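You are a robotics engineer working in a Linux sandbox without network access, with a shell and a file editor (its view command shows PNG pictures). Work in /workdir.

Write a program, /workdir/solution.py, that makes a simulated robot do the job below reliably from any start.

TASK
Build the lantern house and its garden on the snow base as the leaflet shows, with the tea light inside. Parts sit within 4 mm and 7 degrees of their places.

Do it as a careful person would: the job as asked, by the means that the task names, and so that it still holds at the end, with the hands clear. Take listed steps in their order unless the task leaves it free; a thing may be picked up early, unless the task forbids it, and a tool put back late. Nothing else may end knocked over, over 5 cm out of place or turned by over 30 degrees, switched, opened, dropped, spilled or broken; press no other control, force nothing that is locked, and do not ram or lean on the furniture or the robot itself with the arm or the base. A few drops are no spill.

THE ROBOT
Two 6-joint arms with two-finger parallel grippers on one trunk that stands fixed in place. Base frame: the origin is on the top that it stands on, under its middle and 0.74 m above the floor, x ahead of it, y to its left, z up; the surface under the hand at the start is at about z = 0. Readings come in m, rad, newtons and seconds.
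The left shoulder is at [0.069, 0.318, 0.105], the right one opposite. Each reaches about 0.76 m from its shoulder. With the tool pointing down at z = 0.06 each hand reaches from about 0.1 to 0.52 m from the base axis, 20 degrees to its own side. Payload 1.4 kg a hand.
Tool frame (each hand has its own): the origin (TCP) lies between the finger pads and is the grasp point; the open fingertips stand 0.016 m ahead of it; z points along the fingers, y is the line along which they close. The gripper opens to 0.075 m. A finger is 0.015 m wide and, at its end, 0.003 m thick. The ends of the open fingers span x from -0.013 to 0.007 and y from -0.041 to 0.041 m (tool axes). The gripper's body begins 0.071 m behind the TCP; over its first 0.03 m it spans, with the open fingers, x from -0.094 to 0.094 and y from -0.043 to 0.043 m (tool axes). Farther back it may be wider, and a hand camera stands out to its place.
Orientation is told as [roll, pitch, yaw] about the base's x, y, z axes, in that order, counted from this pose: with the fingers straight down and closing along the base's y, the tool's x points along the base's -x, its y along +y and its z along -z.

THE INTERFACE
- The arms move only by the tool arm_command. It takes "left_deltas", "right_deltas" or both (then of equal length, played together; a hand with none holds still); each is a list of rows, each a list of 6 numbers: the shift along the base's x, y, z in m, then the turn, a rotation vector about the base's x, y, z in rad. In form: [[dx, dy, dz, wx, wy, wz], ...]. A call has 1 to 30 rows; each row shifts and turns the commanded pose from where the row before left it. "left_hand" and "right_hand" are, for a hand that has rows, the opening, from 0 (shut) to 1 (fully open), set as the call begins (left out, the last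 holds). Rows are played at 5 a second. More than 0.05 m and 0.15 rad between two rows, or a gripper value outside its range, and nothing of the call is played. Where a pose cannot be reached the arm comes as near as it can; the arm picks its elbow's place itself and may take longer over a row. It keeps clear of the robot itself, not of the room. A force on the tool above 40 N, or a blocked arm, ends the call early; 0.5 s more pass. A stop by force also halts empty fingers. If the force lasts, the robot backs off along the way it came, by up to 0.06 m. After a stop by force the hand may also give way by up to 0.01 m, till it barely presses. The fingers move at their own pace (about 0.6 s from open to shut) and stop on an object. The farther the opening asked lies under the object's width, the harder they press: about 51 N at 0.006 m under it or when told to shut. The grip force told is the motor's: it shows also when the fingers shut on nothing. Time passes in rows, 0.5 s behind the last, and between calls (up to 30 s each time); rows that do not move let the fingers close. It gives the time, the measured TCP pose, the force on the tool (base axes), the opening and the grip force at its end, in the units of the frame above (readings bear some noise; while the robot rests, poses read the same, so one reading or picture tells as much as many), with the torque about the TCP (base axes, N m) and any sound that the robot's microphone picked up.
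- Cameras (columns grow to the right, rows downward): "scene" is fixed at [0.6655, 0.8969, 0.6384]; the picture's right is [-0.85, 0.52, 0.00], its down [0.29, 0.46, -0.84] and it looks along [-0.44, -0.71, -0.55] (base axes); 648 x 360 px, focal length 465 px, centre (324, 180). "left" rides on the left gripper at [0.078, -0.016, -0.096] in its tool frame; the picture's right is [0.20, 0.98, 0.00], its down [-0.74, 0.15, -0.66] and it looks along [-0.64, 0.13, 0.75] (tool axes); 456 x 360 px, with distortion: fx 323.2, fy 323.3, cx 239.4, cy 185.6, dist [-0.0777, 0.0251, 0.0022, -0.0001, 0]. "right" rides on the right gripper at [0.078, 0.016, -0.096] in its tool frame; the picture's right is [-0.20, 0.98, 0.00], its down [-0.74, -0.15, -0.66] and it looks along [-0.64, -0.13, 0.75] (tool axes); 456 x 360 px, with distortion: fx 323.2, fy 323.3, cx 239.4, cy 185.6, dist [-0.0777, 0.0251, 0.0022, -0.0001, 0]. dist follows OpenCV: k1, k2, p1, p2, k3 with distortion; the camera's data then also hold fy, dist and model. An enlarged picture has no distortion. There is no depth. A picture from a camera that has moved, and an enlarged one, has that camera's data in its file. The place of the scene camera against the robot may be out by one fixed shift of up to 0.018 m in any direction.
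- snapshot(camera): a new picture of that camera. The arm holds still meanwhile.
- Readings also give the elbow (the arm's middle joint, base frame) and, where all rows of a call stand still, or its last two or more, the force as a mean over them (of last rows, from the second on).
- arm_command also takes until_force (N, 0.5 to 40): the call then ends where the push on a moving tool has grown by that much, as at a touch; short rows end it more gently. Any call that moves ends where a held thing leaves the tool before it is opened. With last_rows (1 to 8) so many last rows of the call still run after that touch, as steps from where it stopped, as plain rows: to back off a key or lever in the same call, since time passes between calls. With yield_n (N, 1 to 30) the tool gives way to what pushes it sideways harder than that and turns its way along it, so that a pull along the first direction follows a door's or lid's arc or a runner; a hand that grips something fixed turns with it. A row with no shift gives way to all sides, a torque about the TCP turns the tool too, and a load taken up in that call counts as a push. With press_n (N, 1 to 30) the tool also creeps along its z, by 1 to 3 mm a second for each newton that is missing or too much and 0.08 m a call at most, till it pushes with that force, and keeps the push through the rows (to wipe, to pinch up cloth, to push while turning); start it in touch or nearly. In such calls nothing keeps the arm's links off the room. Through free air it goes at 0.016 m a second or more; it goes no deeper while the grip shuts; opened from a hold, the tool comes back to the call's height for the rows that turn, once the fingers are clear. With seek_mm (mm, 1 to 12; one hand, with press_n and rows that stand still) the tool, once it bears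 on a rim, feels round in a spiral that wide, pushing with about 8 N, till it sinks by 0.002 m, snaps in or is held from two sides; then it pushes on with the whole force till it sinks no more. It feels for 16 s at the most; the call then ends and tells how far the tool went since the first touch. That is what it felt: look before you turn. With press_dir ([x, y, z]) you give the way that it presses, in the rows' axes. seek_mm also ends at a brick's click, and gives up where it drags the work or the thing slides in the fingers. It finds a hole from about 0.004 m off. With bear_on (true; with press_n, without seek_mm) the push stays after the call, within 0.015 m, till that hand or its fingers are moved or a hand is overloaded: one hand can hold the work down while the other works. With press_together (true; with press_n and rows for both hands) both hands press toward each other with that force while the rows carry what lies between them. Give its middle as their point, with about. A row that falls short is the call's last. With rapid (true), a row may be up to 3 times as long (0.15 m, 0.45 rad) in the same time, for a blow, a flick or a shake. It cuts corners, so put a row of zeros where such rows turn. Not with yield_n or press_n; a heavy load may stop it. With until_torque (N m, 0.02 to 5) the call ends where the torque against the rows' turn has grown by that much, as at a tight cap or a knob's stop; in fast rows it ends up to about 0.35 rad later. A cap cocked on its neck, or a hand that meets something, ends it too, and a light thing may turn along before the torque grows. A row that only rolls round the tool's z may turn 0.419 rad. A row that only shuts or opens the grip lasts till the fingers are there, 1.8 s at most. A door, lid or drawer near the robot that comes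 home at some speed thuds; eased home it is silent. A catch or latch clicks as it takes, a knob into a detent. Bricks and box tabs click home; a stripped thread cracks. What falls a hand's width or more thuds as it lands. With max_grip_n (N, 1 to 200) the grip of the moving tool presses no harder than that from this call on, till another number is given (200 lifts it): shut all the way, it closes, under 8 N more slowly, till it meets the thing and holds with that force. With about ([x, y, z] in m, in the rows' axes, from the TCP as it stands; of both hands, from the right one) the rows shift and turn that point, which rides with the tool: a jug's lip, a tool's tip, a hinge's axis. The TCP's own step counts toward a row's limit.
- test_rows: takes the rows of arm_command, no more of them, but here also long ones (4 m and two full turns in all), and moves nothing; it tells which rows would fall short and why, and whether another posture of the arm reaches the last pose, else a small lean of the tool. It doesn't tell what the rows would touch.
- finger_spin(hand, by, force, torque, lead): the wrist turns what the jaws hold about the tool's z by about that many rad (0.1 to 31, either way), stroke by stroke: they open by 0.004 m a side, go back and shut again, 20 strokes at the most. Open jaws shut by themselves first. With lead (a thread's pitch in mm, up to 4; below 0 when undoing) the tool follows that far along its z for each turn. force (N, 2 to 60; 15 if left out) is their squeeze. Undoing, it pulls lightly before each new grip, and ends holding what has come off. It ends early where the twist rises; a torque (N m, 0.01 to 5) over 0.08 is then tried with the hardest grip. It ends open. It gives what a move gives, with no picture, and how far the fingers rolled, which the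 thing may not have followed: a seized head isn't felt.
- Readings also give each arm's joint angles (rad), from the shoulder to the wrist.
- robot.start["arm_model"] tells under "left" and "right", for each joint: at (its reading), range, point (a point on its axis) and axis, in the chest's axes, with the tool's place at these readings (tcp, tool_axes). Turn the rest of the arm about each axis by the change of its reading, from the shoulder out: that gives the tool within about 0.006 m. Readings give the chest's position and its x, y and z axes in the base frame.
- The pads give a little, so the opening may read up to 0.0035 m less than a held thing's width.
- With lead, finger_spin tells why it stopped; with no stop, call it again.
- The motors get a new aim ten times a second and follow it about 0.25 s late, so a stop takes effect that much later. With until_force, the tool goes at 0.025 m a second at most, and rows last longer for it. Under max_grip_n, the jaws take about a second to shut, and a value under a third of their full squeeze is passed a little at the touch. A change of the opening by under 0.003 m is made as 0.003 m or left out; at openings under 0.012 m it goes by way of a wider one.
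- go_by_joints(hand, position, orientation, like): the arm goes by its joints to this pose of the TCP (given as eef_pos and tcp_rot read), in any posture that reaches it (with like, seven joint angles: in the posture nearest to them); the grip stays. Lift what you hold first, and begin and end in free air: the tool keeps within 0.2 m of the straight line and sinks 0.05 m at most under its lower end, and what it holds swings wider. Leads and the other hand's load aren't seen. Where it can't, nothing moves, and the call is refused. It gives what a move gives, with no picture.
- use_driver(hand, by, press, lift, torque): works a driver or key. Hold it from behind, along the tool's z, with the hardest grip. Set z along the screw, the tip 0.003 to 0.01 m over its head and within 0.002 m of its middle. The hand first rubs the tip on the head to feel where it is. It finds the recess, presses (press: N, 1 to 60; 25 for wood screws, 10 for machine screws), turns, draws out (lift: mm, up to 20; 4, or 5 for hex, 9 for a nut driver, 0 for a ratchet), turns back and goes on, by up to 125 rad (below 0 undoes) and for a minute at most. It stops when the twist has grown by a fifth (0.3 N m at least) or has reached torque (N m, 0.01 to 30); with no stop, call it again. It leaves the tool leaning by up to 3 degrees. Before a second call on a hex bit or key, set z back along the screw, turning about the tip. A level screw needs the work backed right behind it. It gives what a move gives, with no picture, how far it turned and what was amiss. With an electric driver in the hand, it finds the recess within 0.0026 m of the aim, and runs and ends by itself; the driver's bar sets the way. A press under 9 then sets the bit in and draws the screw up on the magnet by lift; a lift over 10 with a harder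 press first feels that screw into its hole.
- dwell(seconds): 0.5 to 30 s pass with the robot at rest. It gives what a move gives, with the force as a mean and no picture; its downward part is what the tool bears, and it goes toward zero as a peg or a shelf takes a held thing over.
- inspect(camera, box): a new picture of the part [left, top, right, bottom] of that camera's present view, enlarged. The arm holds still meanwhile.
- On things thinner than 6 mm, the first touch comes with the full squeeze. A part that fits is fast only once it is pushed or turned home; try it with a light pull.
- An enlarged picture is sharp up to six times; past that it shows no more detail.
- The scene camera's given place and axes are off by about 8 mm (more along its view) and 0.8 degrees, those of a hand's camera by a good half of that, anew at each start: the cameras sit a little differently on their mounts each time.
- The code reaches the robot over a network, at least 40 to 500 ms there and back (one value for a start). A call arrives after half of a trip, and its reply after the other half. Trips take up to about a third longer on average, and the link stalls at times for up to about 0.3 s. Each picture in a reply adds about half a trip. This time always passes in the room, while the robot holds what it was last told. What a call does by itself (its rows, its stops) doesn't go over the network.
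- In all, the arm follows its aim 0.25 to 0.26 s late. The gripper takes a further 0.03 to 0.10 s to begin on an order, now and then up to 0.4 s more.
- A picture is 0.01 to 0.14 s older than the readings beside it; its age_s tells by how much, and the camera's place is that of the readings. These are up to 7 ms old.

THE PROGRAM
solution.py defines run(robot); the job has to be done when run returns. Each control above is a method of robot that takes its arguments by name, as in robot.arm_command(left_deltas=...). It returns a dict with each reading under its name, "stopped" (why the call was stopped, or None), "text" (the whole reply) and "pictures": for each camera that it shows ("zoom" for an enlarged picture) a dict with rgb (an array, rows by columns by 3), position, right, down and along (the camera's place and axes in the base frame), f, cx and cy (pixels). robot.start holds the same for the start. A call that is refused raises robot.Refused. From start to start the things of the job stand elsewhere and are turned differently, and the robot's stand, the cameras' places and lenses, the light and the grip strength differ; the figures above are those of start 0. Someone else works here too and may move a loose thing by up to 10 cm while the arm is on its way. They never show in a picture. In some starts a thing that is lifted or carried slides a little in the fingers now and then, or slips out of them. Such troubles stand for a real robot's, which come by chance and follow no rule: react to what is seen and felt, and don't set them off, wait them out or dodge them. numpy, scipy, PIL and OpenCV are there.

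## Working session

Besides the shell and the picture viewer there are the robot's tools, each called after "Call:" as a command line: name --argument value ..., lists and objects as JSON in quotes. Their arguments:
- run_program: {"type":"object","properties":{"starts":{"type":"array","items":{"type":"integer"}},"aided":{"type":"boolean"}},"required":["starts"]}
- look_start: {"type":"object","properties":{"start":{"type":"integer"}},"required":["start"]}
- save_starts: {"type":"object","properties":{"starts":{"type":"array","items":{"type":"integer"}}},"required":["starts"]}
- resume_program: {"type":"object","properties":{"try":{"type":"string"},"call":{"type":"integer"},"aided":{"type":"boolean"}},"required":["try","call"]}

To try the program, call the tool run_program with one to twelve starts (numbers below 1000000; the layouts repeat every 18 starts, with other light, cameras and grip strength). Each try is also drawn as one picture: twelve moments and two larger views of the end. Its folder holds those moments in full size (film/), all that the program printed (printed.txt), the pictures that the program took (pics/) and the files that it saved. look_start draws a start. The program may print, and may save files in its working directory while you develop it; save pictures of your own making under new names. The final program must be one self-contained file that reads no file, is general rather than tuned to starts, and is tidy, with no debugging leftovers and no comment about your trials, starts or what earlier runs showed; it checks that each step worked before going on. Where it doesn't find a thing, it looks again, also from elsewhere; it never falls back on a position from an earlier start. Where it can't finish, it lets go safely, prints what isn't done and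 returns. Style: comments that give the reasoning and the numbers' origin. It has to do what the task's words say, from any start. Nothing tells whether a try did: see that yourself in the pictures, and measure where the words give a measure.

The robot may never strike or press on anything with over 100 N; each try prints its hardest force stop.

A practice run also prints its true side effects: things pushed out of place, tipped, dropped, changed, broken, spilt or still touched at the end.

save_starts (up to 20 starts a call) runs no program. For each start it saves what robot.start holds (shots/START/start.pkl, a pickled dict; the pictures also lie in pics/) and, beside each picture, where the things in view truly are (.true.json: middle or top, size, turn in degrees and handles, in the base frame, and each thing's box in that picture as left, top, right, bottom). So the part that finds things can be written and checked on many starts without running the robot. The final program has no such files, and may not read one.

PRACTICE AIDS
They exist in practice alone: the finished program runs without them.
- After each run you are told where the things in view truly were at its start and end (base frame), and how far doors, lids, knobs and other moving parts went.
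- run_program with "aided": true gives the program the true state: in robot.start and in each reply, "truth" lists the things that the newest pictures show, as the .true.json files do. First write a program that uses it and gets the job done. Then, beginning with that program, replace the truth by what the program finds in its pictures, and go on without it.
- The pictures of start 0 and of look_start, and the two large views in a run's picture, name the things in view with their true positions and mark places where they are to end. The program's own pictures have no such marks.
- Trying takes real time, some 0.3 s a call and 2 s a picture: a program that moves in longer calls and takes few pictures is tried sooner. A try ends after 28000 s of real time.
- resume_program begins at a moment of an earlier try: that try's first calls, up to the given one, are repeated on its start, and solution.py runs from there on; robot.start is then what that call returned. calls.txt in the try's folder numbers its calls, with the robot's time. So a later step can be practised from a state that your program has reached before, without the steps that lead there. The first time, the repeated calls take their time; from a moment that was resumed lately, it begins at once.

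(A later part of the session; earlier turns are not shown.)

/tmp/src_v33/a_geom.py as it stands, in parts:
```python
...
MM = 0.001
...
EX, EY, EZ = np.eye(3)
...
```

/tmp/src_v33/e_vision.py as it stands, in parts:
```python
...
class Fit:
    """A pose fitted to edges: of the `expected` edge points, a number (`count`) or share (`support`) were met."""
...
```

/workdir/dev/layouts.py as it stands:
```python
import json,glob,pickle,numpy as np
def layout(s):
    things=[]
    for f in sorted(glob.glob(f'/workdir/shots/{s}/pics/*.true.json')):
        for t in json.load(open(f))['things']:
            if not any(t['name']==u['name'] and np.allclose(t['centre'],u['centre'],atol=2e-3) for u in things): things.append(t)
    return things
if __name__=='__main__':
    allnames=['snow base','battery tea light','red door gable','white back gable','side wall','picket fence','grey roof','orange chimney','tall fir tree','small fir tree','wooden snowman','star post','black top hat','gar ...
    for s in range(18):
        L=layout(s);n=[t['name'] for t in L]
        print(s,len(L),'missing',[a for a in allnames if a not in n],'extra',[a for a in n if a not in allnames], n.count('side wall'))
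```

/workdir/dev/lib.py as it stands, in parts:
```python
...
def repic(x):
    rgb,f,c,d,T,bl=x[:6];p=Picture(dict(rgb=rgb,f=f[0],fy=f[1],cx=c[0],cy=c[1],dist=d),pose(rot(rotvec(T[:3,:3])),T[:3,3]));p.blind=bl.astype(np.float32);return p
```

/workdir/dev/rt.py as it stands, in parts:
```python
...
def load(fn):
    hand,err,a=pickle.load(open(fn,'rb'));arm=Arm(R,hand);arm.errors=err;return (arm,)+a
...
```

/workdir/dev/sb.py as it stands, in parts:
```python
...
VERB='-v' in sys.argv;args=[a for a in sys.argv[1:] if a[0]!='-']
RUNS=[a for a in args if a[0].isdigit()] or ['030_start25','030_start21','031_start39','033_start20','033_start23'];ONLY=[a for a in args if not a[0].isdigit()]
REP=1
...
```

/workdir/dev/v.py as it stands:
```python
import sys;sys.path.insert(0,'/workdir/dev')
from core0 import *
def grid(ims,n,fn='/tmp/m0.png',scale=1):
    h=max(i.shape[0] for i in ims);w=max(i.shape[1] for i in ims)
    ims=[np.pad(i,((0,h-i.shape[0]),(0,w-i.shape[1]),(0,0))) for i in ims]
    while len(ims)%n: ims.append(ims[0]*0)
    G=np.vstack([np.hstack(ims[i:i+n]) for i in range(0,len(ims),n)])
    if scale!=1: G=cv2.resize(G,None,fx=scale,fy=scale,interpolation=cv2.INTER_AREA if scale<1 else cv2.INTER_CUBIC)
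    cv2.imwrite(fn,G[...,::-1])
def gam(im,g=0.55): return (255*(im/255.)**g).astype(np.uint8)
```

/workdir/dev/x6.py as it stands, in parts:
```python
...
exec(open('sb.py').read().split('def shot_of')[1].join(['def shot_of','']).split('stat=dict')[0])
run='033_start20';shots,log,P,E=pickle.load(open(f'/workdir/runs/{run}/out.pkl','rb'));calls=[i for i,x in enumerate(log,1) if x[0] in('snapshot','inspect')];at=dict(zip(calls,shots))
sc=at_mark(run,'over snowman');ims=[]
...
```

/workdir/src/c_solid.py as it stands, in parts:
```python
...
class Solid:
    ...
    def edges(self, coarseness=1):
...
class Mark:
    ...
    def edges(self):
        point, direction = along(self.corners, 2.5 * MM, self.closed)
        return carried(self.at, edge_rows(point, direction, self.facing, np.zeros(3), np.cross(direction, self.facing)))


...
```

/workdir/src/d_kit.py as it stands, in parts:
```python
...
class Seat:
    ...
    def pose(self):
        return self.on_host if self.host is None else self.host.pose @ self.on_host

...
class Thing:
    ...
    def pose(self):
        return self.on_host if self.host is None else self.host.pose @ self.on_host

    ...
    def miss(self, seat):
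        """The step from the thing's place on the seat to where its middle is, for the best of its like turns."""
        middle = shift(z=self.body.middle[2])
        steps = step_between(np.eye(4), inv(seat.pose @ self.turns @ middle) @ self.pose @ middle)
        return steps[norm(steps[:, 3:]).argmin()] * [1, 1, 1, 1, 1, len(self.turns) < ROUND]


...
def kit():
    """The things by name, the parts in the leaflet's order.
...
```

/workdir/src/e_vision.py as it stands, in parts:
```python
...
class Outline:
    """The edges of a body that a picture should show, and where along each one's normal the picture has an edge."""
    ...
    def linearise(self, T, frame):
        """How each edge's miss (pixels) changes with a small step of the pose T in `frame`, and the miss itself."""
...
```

View /tmp/m0.png

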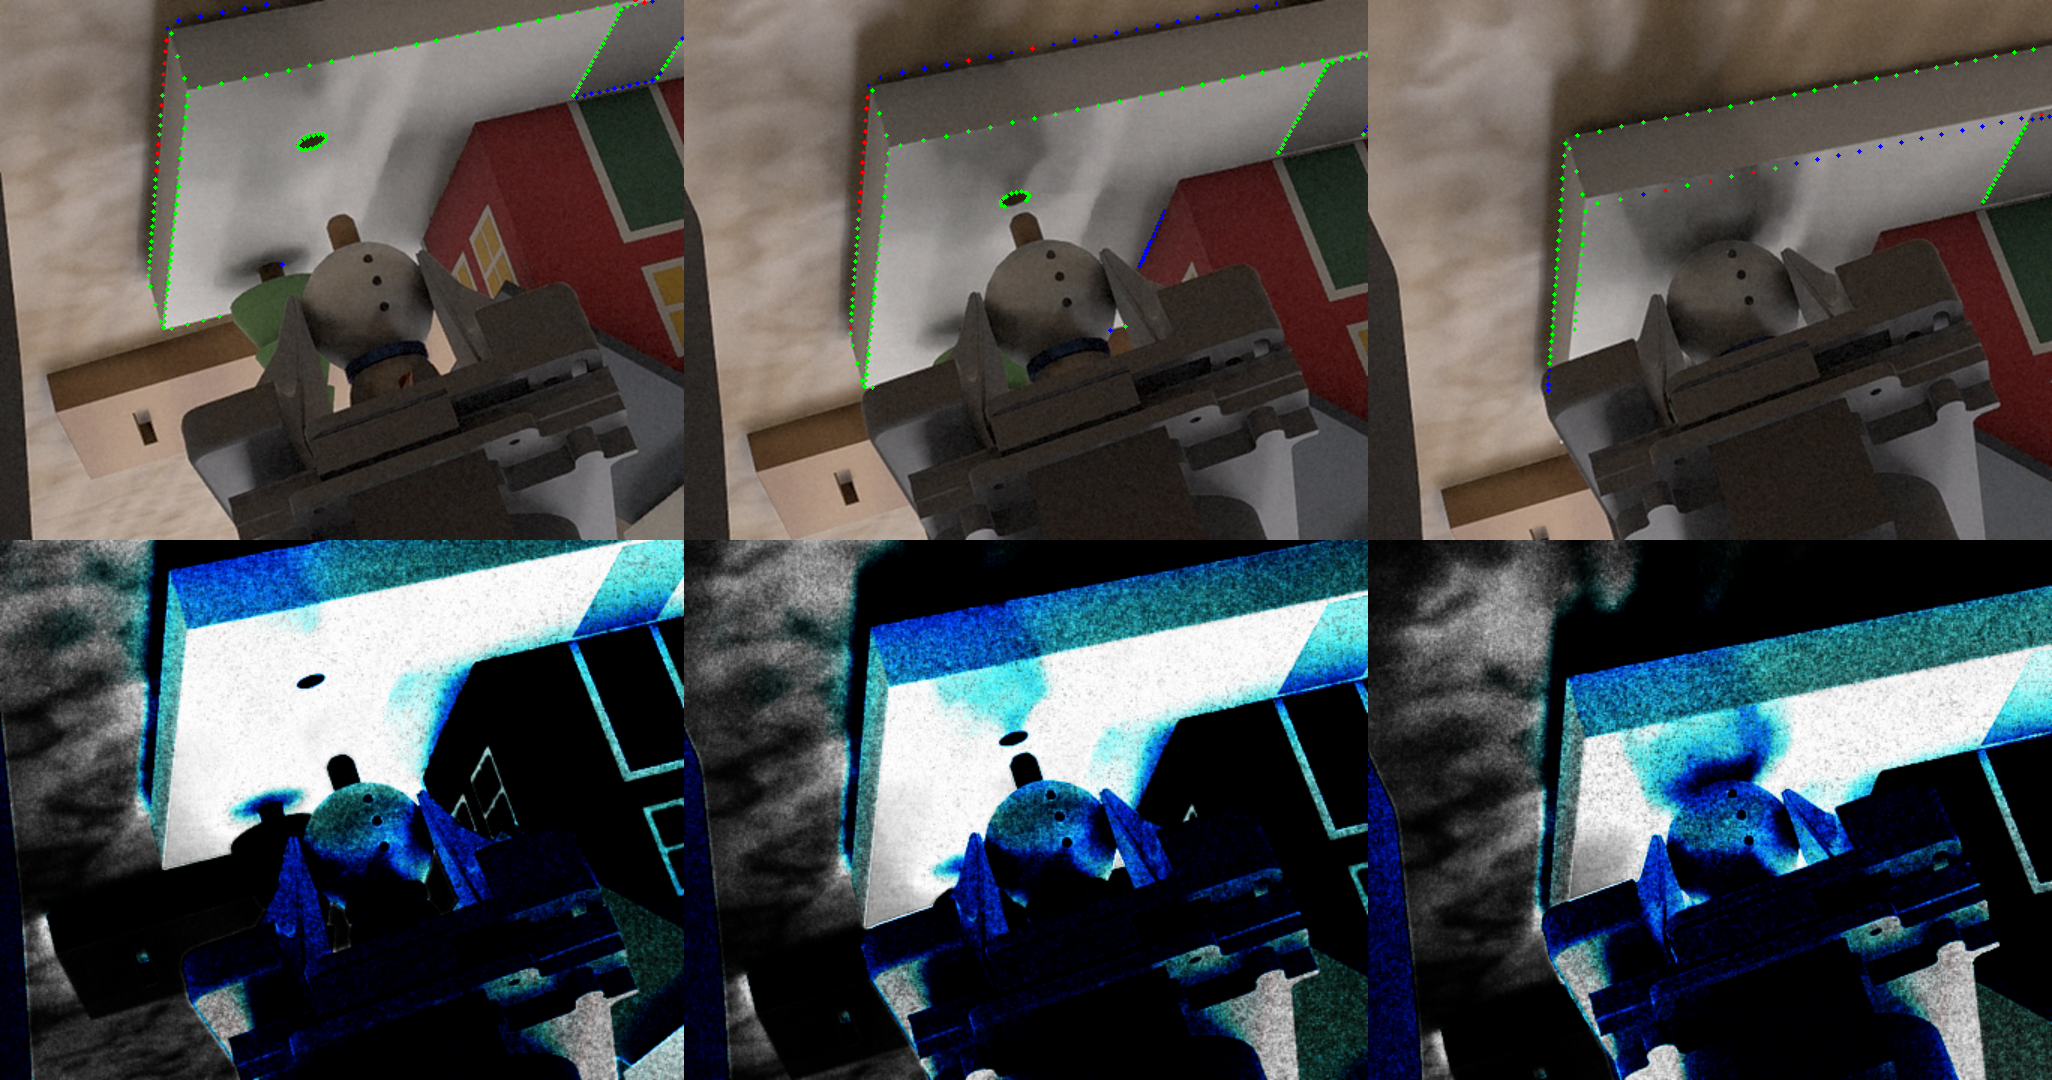

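```bash
cd /workdir/dev; cat > x7.py <<'EOF'
from lib import *
K=kit();B=K['base'].body
top=copy.copy(B);k=B.edges[:,0,2]>0.0195;top.edges,top.edge_paint=B.edges[k],B.edge_paint[k]
low=copy.copy(B);k=B.edges[:,0,2]<0.0005;low.edges,low.edge_paint=B.edges[k],B.edge_paint[k]
rows=[]
for run in ['030_start25','030_start21','031_start39','033_start20','033_start23']:
    shots,log,P,E=pickle.load(open(f'/workdir/runs/{run}/out.pkl','rb'))
    for x in shots:
        f=[(T,s) for n,T,s in x[10] if n=='base']
        if not f or f[-1][1]<0.75 or x[1][0]<700: continue
        p=repic(x);T=p.pose@f[-1][0]
        if len(x[10])>6: continue
        F=Fit(top,T,[p],[0.004]*3+[0.005]*3,reaches=(5,3,2))
        if F.count<150: continue
        o=Outline(p,low,F.pose,[],8);A,miss=o.linearise(F.pose,F.pose)
        for side in (EX,-EX,EY,-EY):
            k=(o.plain>0.3)&(o.points@side>(0.129 if side[0] else 0.084))
            if k.sum()>8: rows.append((np.median(A[k,2])*MM,np.median(A[k,:3]@side)*MM,np.median(miss[k]),*side[:2]))
R=np.array(rows);print(len(R));print(R[:14].round(2))
x=least_squares(lambda x:R[:,:2]@x-R[:,2],[0,0],loss='soft_l1',f_scale=0.5);print('dz,out',x.x,np.abs(x.fun).mean(),np.abs(R[:,2]).mean())
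EOF
python x7.py
```

```text
17
[[-1.26  1.86 -3.71 -1.   -0.  ]
 [-1.86  1.55 -5.08 -0.   -1.  ]
 [-2.35  1.79 -4.09  1.    0.  ]
 [-1.41  2.65 -3.31  0.    1.  ]
 [-1.47  2.78 -3.47  0.    1.  ]
 [-1.39  2.64 -3.31  0.    1.  ]
 [-1.41  2.69 -3.16  0.    1.  ]
 [-1.42  2.73 -3.37  0.    1.  ]
 [-0.93  2.06 -2.12  0.    1.  ]
 [-0.95  2.11 -2.12  0.    1.  ]
 [-0.96  2.13 -2.15  0.    1.  ]
 [-0.96  2.13 -2.2   0.    1.  ]
 [-0.18  1.87 -0.1   0.    1.  ]
 [-0.18  1.9  -0.12  0.    1.  ]]
dz,out [2.5556 0.1174] 0.28219434446147623 2.771938212982871
```

```bash
cd /workdir && wc -l src/*.py dev/*.py | tail -50 && ls runs 2>/dev/null | tail -5; ls
```

```text
    22 dev/leaf.py
    10 dev/lf.py
     7 dev/lg.py
    22 dev/lib.py
    10 dev/m1.py
    19 dev/m2.py
    39 dev/m3.py
    41 dev/m4.py
    17 dev/m5.py
     8 dev/mk.py
    46 dev/off.py
   439 dev/old_solution_e5.py
     3 dev/p1.py
     6 dev/parts.py
    10 dev/r1.py
     7 dev/rb.py
    14 dev/rt.py
    16 dev/s1.py
     5 dev/s2.py
    44 dev/sb.py
     9 dev/sh.py
    10 dev/sh2.py
    43 dev/shapes0.py
    11 dev/sum.py
    18 dev/t1.py
    22 dev/t10.py
    11 dev/t11.py
    17 dev/t12.py
    18 dev/t13.py
    39 dev/t2.py
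    24 dev/t3.py
    31 dev/t4.py
    11 dev/t5.py
    40 dev/t6.py
    26 dev/t7.py
    18 dev/t8.py
     7 dev/t9.py
    10 dev/tr.py
    10 dev/v.py
    24 dev/vlib.py
     9 dev/w.py
    26 dev/x1.py
    21 dev/x2.py
    15 dev/x3.py
     8 dev/x4.py
    12 dev/x5.py
    14 dev/x6.py
    20 dev/x7.py
    63 dev/xlib.py
  4345 total
031_start20
031_start39
032_start0
033_start20
033_start23
dev
pics
runs
shots
solution.py
src
start0
```

```bash
cd /workdir && cat src/a_geom.py src/b_kin.py src/c_solid.py
```

```text
import copy
import re

import cv2
import numpy as np
from scipy.linalg import block_diag
from scipy.optimize import least_squares
from scipy.sparse.csgraph import dijkstra
from scipy.spatial.distance import cdist
from scipy.spatial.transform import Rotation

MM = 0.001
DEG = np.pi / 180
EX, EY, EZ = np.eye(3)
LEVEL = np.array([1, 1, 0])
RANDOM = np.random.default_rng(0)


# ---------------------------------------------------------------- geometry

def rot(vector):
    return Rotation.from_rotvec(np.reshape(vector, (-1, 3))).as_matrix().reshape(np.shape(vector) + (3,))


def rotvec(matrix):
    return Rotation.from_matrix(matrix.reshape(-1, 3, 3)).as_rotvec().reshape(matrix.shape[:-1])


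def pose(R=None, p=None):
    """4 x 4 pose(s) from rotation(s) and place(s)."""
    R = np.eye(3) if R is None else np.asarray(R, float)
    p = np.zeros(3) if p is None else np.asarray(p, float)
    T = np.zeros(np.broadcast_shapes(R.shape[:-2], p.shape[:-1]) + (4, 4))
    T[..., :3, :3], T[..., :3, 3], T[..., 3, 3] = R, p, 1
    return T


def turn(axis, angle):
    """Pose(s) turned about coordinate axis 0, 1 or 2."""
    c, s = np.cos(angle), np.sin(angle)
    T = np.zeros(np.shape(angle) + (4, 4))
    i, j = (axis + 1) % 3, (axis + 2) % 3
    T[..., axis, axis] = T[..., 3, 3] = 1
    T[..., i, i], T[..., i, j], T[..., j, i], T[..., j, j] = c, -s, s, c
    return T


def shift(x=0.0, y=0.0, z=0.0):
    return pose(p=np.stack(np.broadcast_arrays(x, y, z), -1))


def standing(x, y, z=0.0, yaw=0.0):
    return shift(x, y, z) @ turn(2, yaw)


def inv(T):
    Rt = np.swapaxes(T[..., :3, :3], -1, -2)
    return pose(Rt, -(Rt @ T[..., :3, 3:])[..., 0])


def apply(T, points):
    """Points (n x 3) carried by one pose, or by each of a stack of poses."""
    return points @ np.swapaxes(T[..., :3, :3], -1, -2) + T[..., None, :3, 3]


def place_of(T):
    return T[..., :3, 3]


def yaw_of(T):
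    return np.arctan2(T[..., 1, 0], T[..., 0, 0])


def tilt_of(T):
    return np.arccos(np.clip(T[..., 2, 2], -1, 1))


def dot(a, b):
    return np.einsum("...i,...i", a, b)


def norm(v):
    return np.sqrt(dot(v, v))


def unit(v):
    return v / np.maximum(norm(v), 1e-12)[..., None]


def wrap(angle):
    return (angle + np.pi) % (2 * np.pi) - np.pi


def step_between(A, B):
    """Shift and turn (base axes) that lead from pose A to pose B: a row of arm_command."""
    return np.concatenate([place_of(B) - place_of(A), rotvec(B[..., :3, :3] @ np.swapaxes(A[..., :3, :3], -1, -2))], -1)


def stepped(T, step):
    step = np.asarray(step, float)
    return pose(rot(step[..., 3:]) @ T[..., :3, :3], place_of(T) + step[..., :3])


def moved(T, step, frame):
    """The pose after a step along and about the axes of another frame."""
    return frame @ stepped(np.eye(4), step) @ inv(frame) @ T


def step_in(frame, A, B):
    """The step along and about the frame's axes that moves pose A to B."""
    return step_between(np.eye(4), inv(frame) @ B @ inv(A) @ frame)


def spread_in(frame, spread, own_frame):
    """A covariance of steps along and about the axes of its own frame, told in another."""
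    T = inv(frame) @ own_frame
    R = T[:3, :3]
    change = np.block([[R, np.cross(place_of(T), R.T).T], [0 * R, R]])
    return change @ spread @ change.T


def spread_about(axis, along, across):
    """A covariance with one standard deviation along the axis and another across it."""
    return across ** 2 * np.eye(3) + (along ** 2 - across ** 2) * np.outer(unit(axis), unit(axis))


def line(A, B, length, angle):
    """Poses from just after A up to B, at most `length` and `angle` apart."""
    step = step_between(A, B)
    n = int(max(1, np.ceil(max(norm(step[:3]) / length, norm(step[3:]) / angle) - 1e-6)))
    return stepped(A, np.arange(1, n + 1)[:, None] / n * step)


def combinations(*axes):
    """Every combination of the given values, one flat array for each axis."""
    return [a.ravel() for a in np.meshgrid(*axes, indexing="ij")]


# ---------------------------------------------------------------- the arms
# Link lengths and joint ranges are those of robot.start["arm_model"], brought to the upright posture.

HANDS = ("left", "right")
SIDE = {"left": 1, "right": -1}
UPPER_ARM, FOREARM, WRIST_DROP = 0.264, (0.245, 0.06), 0.074
SHOULDER_OFFSET = 0.02
WRIST_TO_TCP = np.array([-0.044, 0.0, -0.1663])
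JOINT_LOW = np.array([-2.583, -1.536, 0.035, -1.536, 0.035, -2.059])
JOINT_HIGH = np.array([3.019, 2.059, 3.054, 1.536, 3.107, 2.059])
FINGERS_DOWN = pose(np.diag([-1.0, 1.0, -1.0]))
FULL_GAP = 0.075


def arm_foot(hand):
    return np.array([0.06, 0.3 * SIDE[hand], 0.105])


def link_frames(hand, q):
    """Frames of upper arm, forearm, wrist link and tool for joint angles q (... x 6)."""
    s = -SIDE[hand]                                      # the left arm counts three joints the other way
    upper = pose(p=arm_foot(hand)) @ turn(2, s * q[..., 0]) @ shift(x=SHOULDER_OFFSET) @ turn(1, q[..., 1])
    fore = upper @ shift(z=UPPER_ARM) @ turn(1, q[..., 2] - np.pi / 2)
    wrist = fore @ shift(FOREARM[0], 0, FOREARM[1]) @ turn(1, q[..., 3] - np.pi / 2) @ shift(z=-WRIST_DROP)
    tool = (wrist @ turn(0, -s * (q[..., 4] - np.pi / 2)) @ turn(2, -s * q[..., 5])
            @ pose(p=WRIST_TO_TCP) @ FINGERS_DOWN)
    return upper, fore, wrist, tool


def forward(hand, q):
    return link_frames(hand, q)[-1]


def inverse(hand, T):
    """Joint angles for tool pose(s) T, and how far (rad) they stay from the ends of their ranges."""
    s = -SIDE[hand]
    R = (T @ FINGERS_DOWN)[..., :3, :3]
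    w = place_of(T) - R @ WRIST_TO_TCP - arm_foot(hand)
    swing = np.arctan2(w[..., 1], w[..., 0])
    M = turn(2, -swing)[..., :3, :3] @ R
    pitch = np.arctan2(M[..., 0, 2], M[..., 2, 2])
    side = -np.arcsin(np.clip(M[..., 1, 2], -1, 1))
    roll = np.arctan2(M[..., 1, 0], M[..., 1, 1])
    x = np.hypot(w[..., 0], w[..., 1]) - SHOULDER_OFFSET + WRIST_DROP * np.sin(pitch)
    z = w[..., 2] + WRIST_DROP * np.cos(pitch)
    fore = np.hypot(*FOREARM)
    cos_bend = (x * x + z * z - UPPER_ARM ** 2 - fore ** 2) / (2 * UPPER_ARM * fore)
    bend = np.arccos(np.clip(cos_bend, -1, 1))
    q2 = np.arctan2(x, z) - np.arctan2(fore * np.sin(bend), UPPER_ARM + fore * np.cos(bend))
    q3 = bend + np.arctan2(FOREARM[1], FOREARM[0])
    q = np.stack([s * swing, q2, q3, wrap(pitch - q2 - q3 + np.pi), np.pi / 2 - s * side, -s * roll], -1)
    return q, np.where(np.abs(cos_bend) < 1, joint_room(q), -1.0)


def hand_reach(q):
    """How far out from the shoulder the elbow lies, and from the elbow the wrist's last joint."""
    pitch = q[..., 1] + q[..., 2]
    fore = FOREARM[0] * np.sin(pitch) - FOREARM[1] * np.cos(pitch) + WRIST_DROP * np.sin(pitch + q[..., 3])
    return UPPER_ARM * np.sin(q[..., 1]), fore


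def joint_room(q):
    """Distance (rad) from the joints' ends. Singular postures count as ends: a nearly straight elbow, a wrist bent
    far aside and a wrist over the foot."""
    room = np.minimum(q - JOINT_LOW, JOINT_HIGH - q).min(-1)
    return np.min([room, q[..., 2] - 0.5, 1.1 - np.abs(q[..., 4] - np.pi / 2), 10 * (sum(hand_reach(q)) - 0.02)], 0)


# ---------------------------------------------------------------- paints
# Brightness when lit, red against green and blue against green (logarithms, for a picture scaled to white), then how
# far brightness and colour stray. Measured on the things in pictures from both hands, under different lights.

WHITE = (0.05, -0.01, 0.01, 0.2, 0.05)
RED = (-0.9, 0.87, 0.05, 0.3, 0.14)
DARK_GREEN = (-1.0, -0.45, -0.23, 0.3, 0.1)
LIGHT_GREEN = (-0.75, -0.34, -0.48, 0.3, 0.09)
ORANGE = (-0.7, 0.52, -0.42, 0.35, 0.11)
GOLD = (-0.5, 0.27, -0.9, 0.35, 0.2)
AMBER = (-0.45, 0.24, -0.55, 0.3, 0.12)
BLUE = (-0.75, -0.42, 0.52, 0.35, 0.2)
SLATE = (-1.05, -0.07, 0.09, 0.3, 0.05)
BLACK = (-1.25, -0.01, 0.02, 0.3, 0.07)
WOOD = (-0.7, 0.28, -0.31, 0.3, 0.07)
BEECH = (-0.55, 0.25, -0.28, 0.3, 0.05)
BIRCH = (-0.25, 0.13, -0.23, 0.25, 0.06)
OAK = (-0.5, 0.16, -0.22, 0.25, 0.05)


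# ---------------------------------------------------------------- solids
# A solid gives distances (for clearance and for what hides what), points on its skin (for colours and for carried
# things) and edges (for fitting it into a picture). An edge is a row of five vectors and a colour: its place, its
# direction, the normals of its two faces, and the way out of the solid.

def along(corners, spacing, closed=True):
    """Points spread along a polygon, and the direction of its side at each."""
    points, directions = [], []
    for a, b in zip(corners, np.roll(corners, -1, 0) if closed else corners[1:]):
        n = max(1, int(round(norm(b - a) / spacing)))
        points.append(a + ((np.arange(n) + 0.5) / n)[:, None] * (b - a))
        directions.append(np.tile(unit(b - a), (n, 1)))
    return np.vstack(points), np.vstack(directions)


def edge_rows(point, direction, face_a, face_b, out=None):
    out = face_a + face_b if out is None else out
    return np.stack(np.broadcast_arrays(point, direction, face_a, face_b, out), -2).reshape(-1, 5, 3)


def carried(T, rows):
    """Rows of one place and some directions, seen from the frame that T leads to."""
    rows = rows @ T[:3, :3].T
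    rows[:, 0] += place_of(T)
    return rows


def swept(vectors, angles):
    """Vectors turned about z by each of the angles."""
    return apply(turn(2, angles), vectors)


class Solid:
    """An outline (mm, in x and z, anticlockwise) extruded along y or, with no thickness, turned about z."""
    CELL, BORDER = 0.4 * MM, 0.02

    def __init__(self, outline, thickness=None, paint=WHITE, at=None):
        flat = np.array(outline, float) * MM
        self.corners = np.insert(flat, 1, 0, 1)
        self.half = None if thickness is None else thickness * MM / 2
        self.paint, self.at = paint, np.eye(4) if at is None else at
        self.size = np.ptp(flat, axis=0).max()
        if not self.half:
            flat = np.vstack([flat, flat[::-1] * [-1, 1]])
        self.low, self.high = flat.min(0) - self.BORDER, flat.max(0) + self.BORDER
        self.cell = max(self.CELL, self.size / 400)
        mask = np.zeros(np.ceil((self.high - self.low) / self.cell).astype(int)[::-1] + 1, np.uint8)
        cv2.fillPoly(mask, [np.round((flat - self.low) / self.cell * 16).astype(np.int32)], 1, shift=4)
        outside, inside = (cv2.distanceTransform(m, cv2.DIST_L2, cv2.DIST_MASK_PRECISE) for m in (1 - mask, mask))
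        self.table = np.where(mask, 1 - inside, outside) * self.cell

    def distance(self, points):
        """Signed distance from the solid."""
        points = (points - place_of(self.at)) @ self.at[:3, :3]
        u = points[..., 0] if self.half else np.hypot(points[..., 0], points[..., 1])
        v = points[..., 2]
        uc, vc = np.clip(u, self.low[0], self.high[0]), np.clip(v, self.low[1], self.high[1])
        d = self.table[((vc - self.low[1]) / self.cell + 0.5).astype(int), ((uc - self.low[0]) / self.cell + 0.5).astype(int)]
        d = d + 0.85 * np.hypot(u - uc, v - vc)
        if not self.half:
            return d
        e = np.abs(points[..., 1]) - self.half
        return np.minimum(np.maximum(d, e), 0) + np.hypot(np.maximum(d, 0), np.maximum(e, 0))

    def skin(self, spacing):
        """Rows of a point on the surface and the normal there, about evenly spread."""
        rim, direction = along(self.corners, spacing, closed=bool(self.half))
        rows = np.stack([rim, np.cross(EY, direction)], 1)
        if self.half:
            x, z = combinations(*(np.arange(a + spacing / 2, b, spacing) for a, b in zip(rim.min(0)[::2], rim.max(0)[::2])))
            grid = np.stack([x, 0 * x, z], -1)
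            grid = grid[self.distance(apply(self.at, grid)) < 0]
            layers = along(np.outer([-1, 1], self.half * EY), spacing, closed=False)[0]
            rows = [rows + [y, 0 * y] for y in layers]
            rows += [np.stack([grid + s * self.half * EY, 0 * grid + s * EY], 1) for s in (-1, 1)]
        else:
            rows = [swept(row, np.linspace(0, 2 * np.pi, int(2 * np.pi * row[0, 0] / spacing) + 1, endpoint=False) + k)
                    for k, row in enumerate(rows)]
        return carried(self.at, np.vstack(rows))

    def edges(self, coarseness=1):
        spacing = max(2 * MM, self.size / 45) * coarseness
        point, direction = along(self.corners, spacing, closed=bool(self.half))
        normal = np.cross(EY, direction)
        ahead = unit(np.roll(self.corners, -1, 0) - self.corners)
        behind = np.roll(ahead, 1, 0)
        convex = np.cross(ahead, behind)[:, 1] > 1e-6
        if not self.half:
            convex &= self.corners[:, 0] > 0
        corner, before, after = self.corners[convex], np.cross(EY, behind[convex]), np.cross(EY, ahead[convex])
        if self.half:
            rows = [edge_rows(point + s * self.half * EY, direction, s * EY, normal) for s in (-1, 1)]
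            rows += [edge_rows(corner + y, EY, before, after)
                     for y in along(np.outer([-1, 1], self.half * EY), spacing, closed=False)[0]]
        else:
            half_facet = np.pi / max(12, int(min(48, 2 * np.pi * self.corners[:, 0].max() / (1.5 * MM)) / coarseness))
            a = np.arange(half_facet, 2 * np.pi, 2 * half_facet)
            rows = [edge_rows(swept(point, a), swept(direction, a), swept(normal, a - half_facet), swept(normal, a + half_facet)),
                    edge_rows(swept(corner, a), swept(EY[None], a), swept(before, a), swept(after, a))]
        return carried(self.at, np.vstack(rows))


class Mark:
    """A line (mm) drawn on a flat face; seen from the side of `facing`, the paint lies to its left."""

    def __init__(self, corners, facing, paint, closed=True):
        self.corners, self.facing, self.paint, self.closed = np.array(corners, float) * MM, facing, paint, closed
        self.at = np.eye(4)

    def edges(self):
        point, direction = along(self.corners, 2.5 * MM, self.closed)
        return carried(self.at, edge_rows(point, direction, self.facing, np.zeros(3), np.cross(direction, self.facing)))


class Body:
    """The shape of a thing: solids, and marks on them, in one frame. Its sketch is a coarse set of its main edges."""

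    def __init__(self, *pieces):
        self.pieces = pieces
        self.solids = [p for p in pieces if isinstance(p, Solid)]
        self.skin, self.skin_paint = painted(self.solids, [s.skin(max(4 * MM, s.size / 18)) for s in self.solids])
        self.dots, self.top = self.skin[::len(self.skin) // 40 + 1, 0], self.skin[self.skin[:, 1, 2] > 0.5, 0]
        self.edges, self.edge_paint = painted(pieces, [p.edges() for p in pieces])
        plain = [s for s in self.solids if s.size > 5 * MM]
        self.sketch, self.sketch_paint = painted(plain, [s.edges(coarseness=4) for s in plain])
        self.lumps, self.paints = [s.edges(coarseness=4)[:, 0] for s in plain], {s.paint for s in plain}
        self.middle = (self.edges[:, 0].min(0) + self.edges[:, 0].max(0)) / 2
        self.radius = norm(self.edges[:, 0] - self.middle).max()

    def distance(self, points):
        return np.min([np.ones(points.shape[:-1])] + [s.distance(points) for s in self.solids], 0)

    def pieces_at(self, T):
        pieces = [copy.copy(p) for p in self.pieces]
        for piece in pieces:
            piece.at = T @ piece.at
        return pieces


def painted(pieces, rows):
    """The rows of all the pieces in one array, and the paint of each row."""
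    paints = np.repeat([p.paint for p in pieces], [len(r) for r in rows], 0)
    return np.vstack(rows or [np.zeros((0, 2, 3))]), paints.astype(np.float32)


class Balls:
    """A cluster of balls that can stand in for a body as an obstacle."""

    def __init__(self, centres, radii):
        self.centres, self.radii, self.middle = centres, radii, centres.mean(0)
        self.radius = (norm(centres - self.middle) + radii).max()

    def distance(self, points):
        return (cdist(points.reshape(-1, 3), self.centres) - self.radii).min(1).reshape(points.shape[:-1])


def rectangle(x0, x1, z0, z1):
    return [(x0, z0), (x1, z0), (x1, z1), (x0, z1)]


def arc(radius, x, z, first, last, count):
    return [(x + radius * np.cos(a), z + radius * np.sin(a)) for a in np.linspace(first, last, count) * DEG]


def mirrored(right_half):
    return right_half + [(-x, z) for x, z in right_half[::-1] if x > 0]


def block(length, width, height, paint=WHITE):
    return Solid(rectangle(-length / 2, length / 2, 0, height), width, paint)


def turned(profile, paint=WHITE, at=None):
    return Solid([(0, profile[0][1])] + profile + [(0, profile[-1][1])], None, paint, at)


def rod(radius, z0, z1, paint=WHITE, at=None):
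    return turned([(radius, z0), (radius, z1)], paint, at)


def clearance(centres, radii, obstacles, enough=0.04):
    """Least gap between each set of balls (k x n x 3) and the obstacles (body, pose, extra margin), up to `enough`."""
    gaps = np.full(centres.shape[:2], float(enough))
    flat = centres.reshape(-1, 3)
    all_radii = np.tile(radii, len(centres))
    squares = (flat ** 2).sum(-1)
    for body, T, margin in obstacles:
        middle = apply(T, body.middle[None])[0]
        near = np.nonzero(squares - 2 * flat @ middle + middle @ middle < (body.radius + margin + enough + all_radii) ** 2)[0]
        if len(near):
            d = body.distance(apply(inv(T), flat[near])) - all_radii[near] - margin
            gaps.flat[near] = np.minimum(gaps.flat[near], d)
    return gaps.min(1)


def hidden(eye, points, obstacles):
    """Which of the points one of the obstacles hides from the eye, or each from its own."""
    length = norm(eye - points)
    ray = (eye - points) / length[:, None]
    result = np.zeros(len(points), bool)
    for body, T, _ in obstacles:
        to_middle = apply(T, body.middle[None])[0] - points
        nearest = (to_middle * ray).sum(1)
        half_chord = np.sqrt(np.maximum(body.radius ** 2 - (to_middle ** 2).sum(1) + nearest ** 2, 0))
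        first, last = np.maximum(nearest - half_chord, 0), np.minimum(nearest + half_chord, length)
        k = np.nonzero((last > first) & ~result)[0]
        steps = first[k, None] + (last - first)[k, None] * np.linspace(0, 1, 40) ** 1.4
        samples = points[k, None] + steps[..., None] * ray[k, None]
        result[k] = (body.distance(apply(inv(T), samples)) <= 0).any(1)
    return result
```

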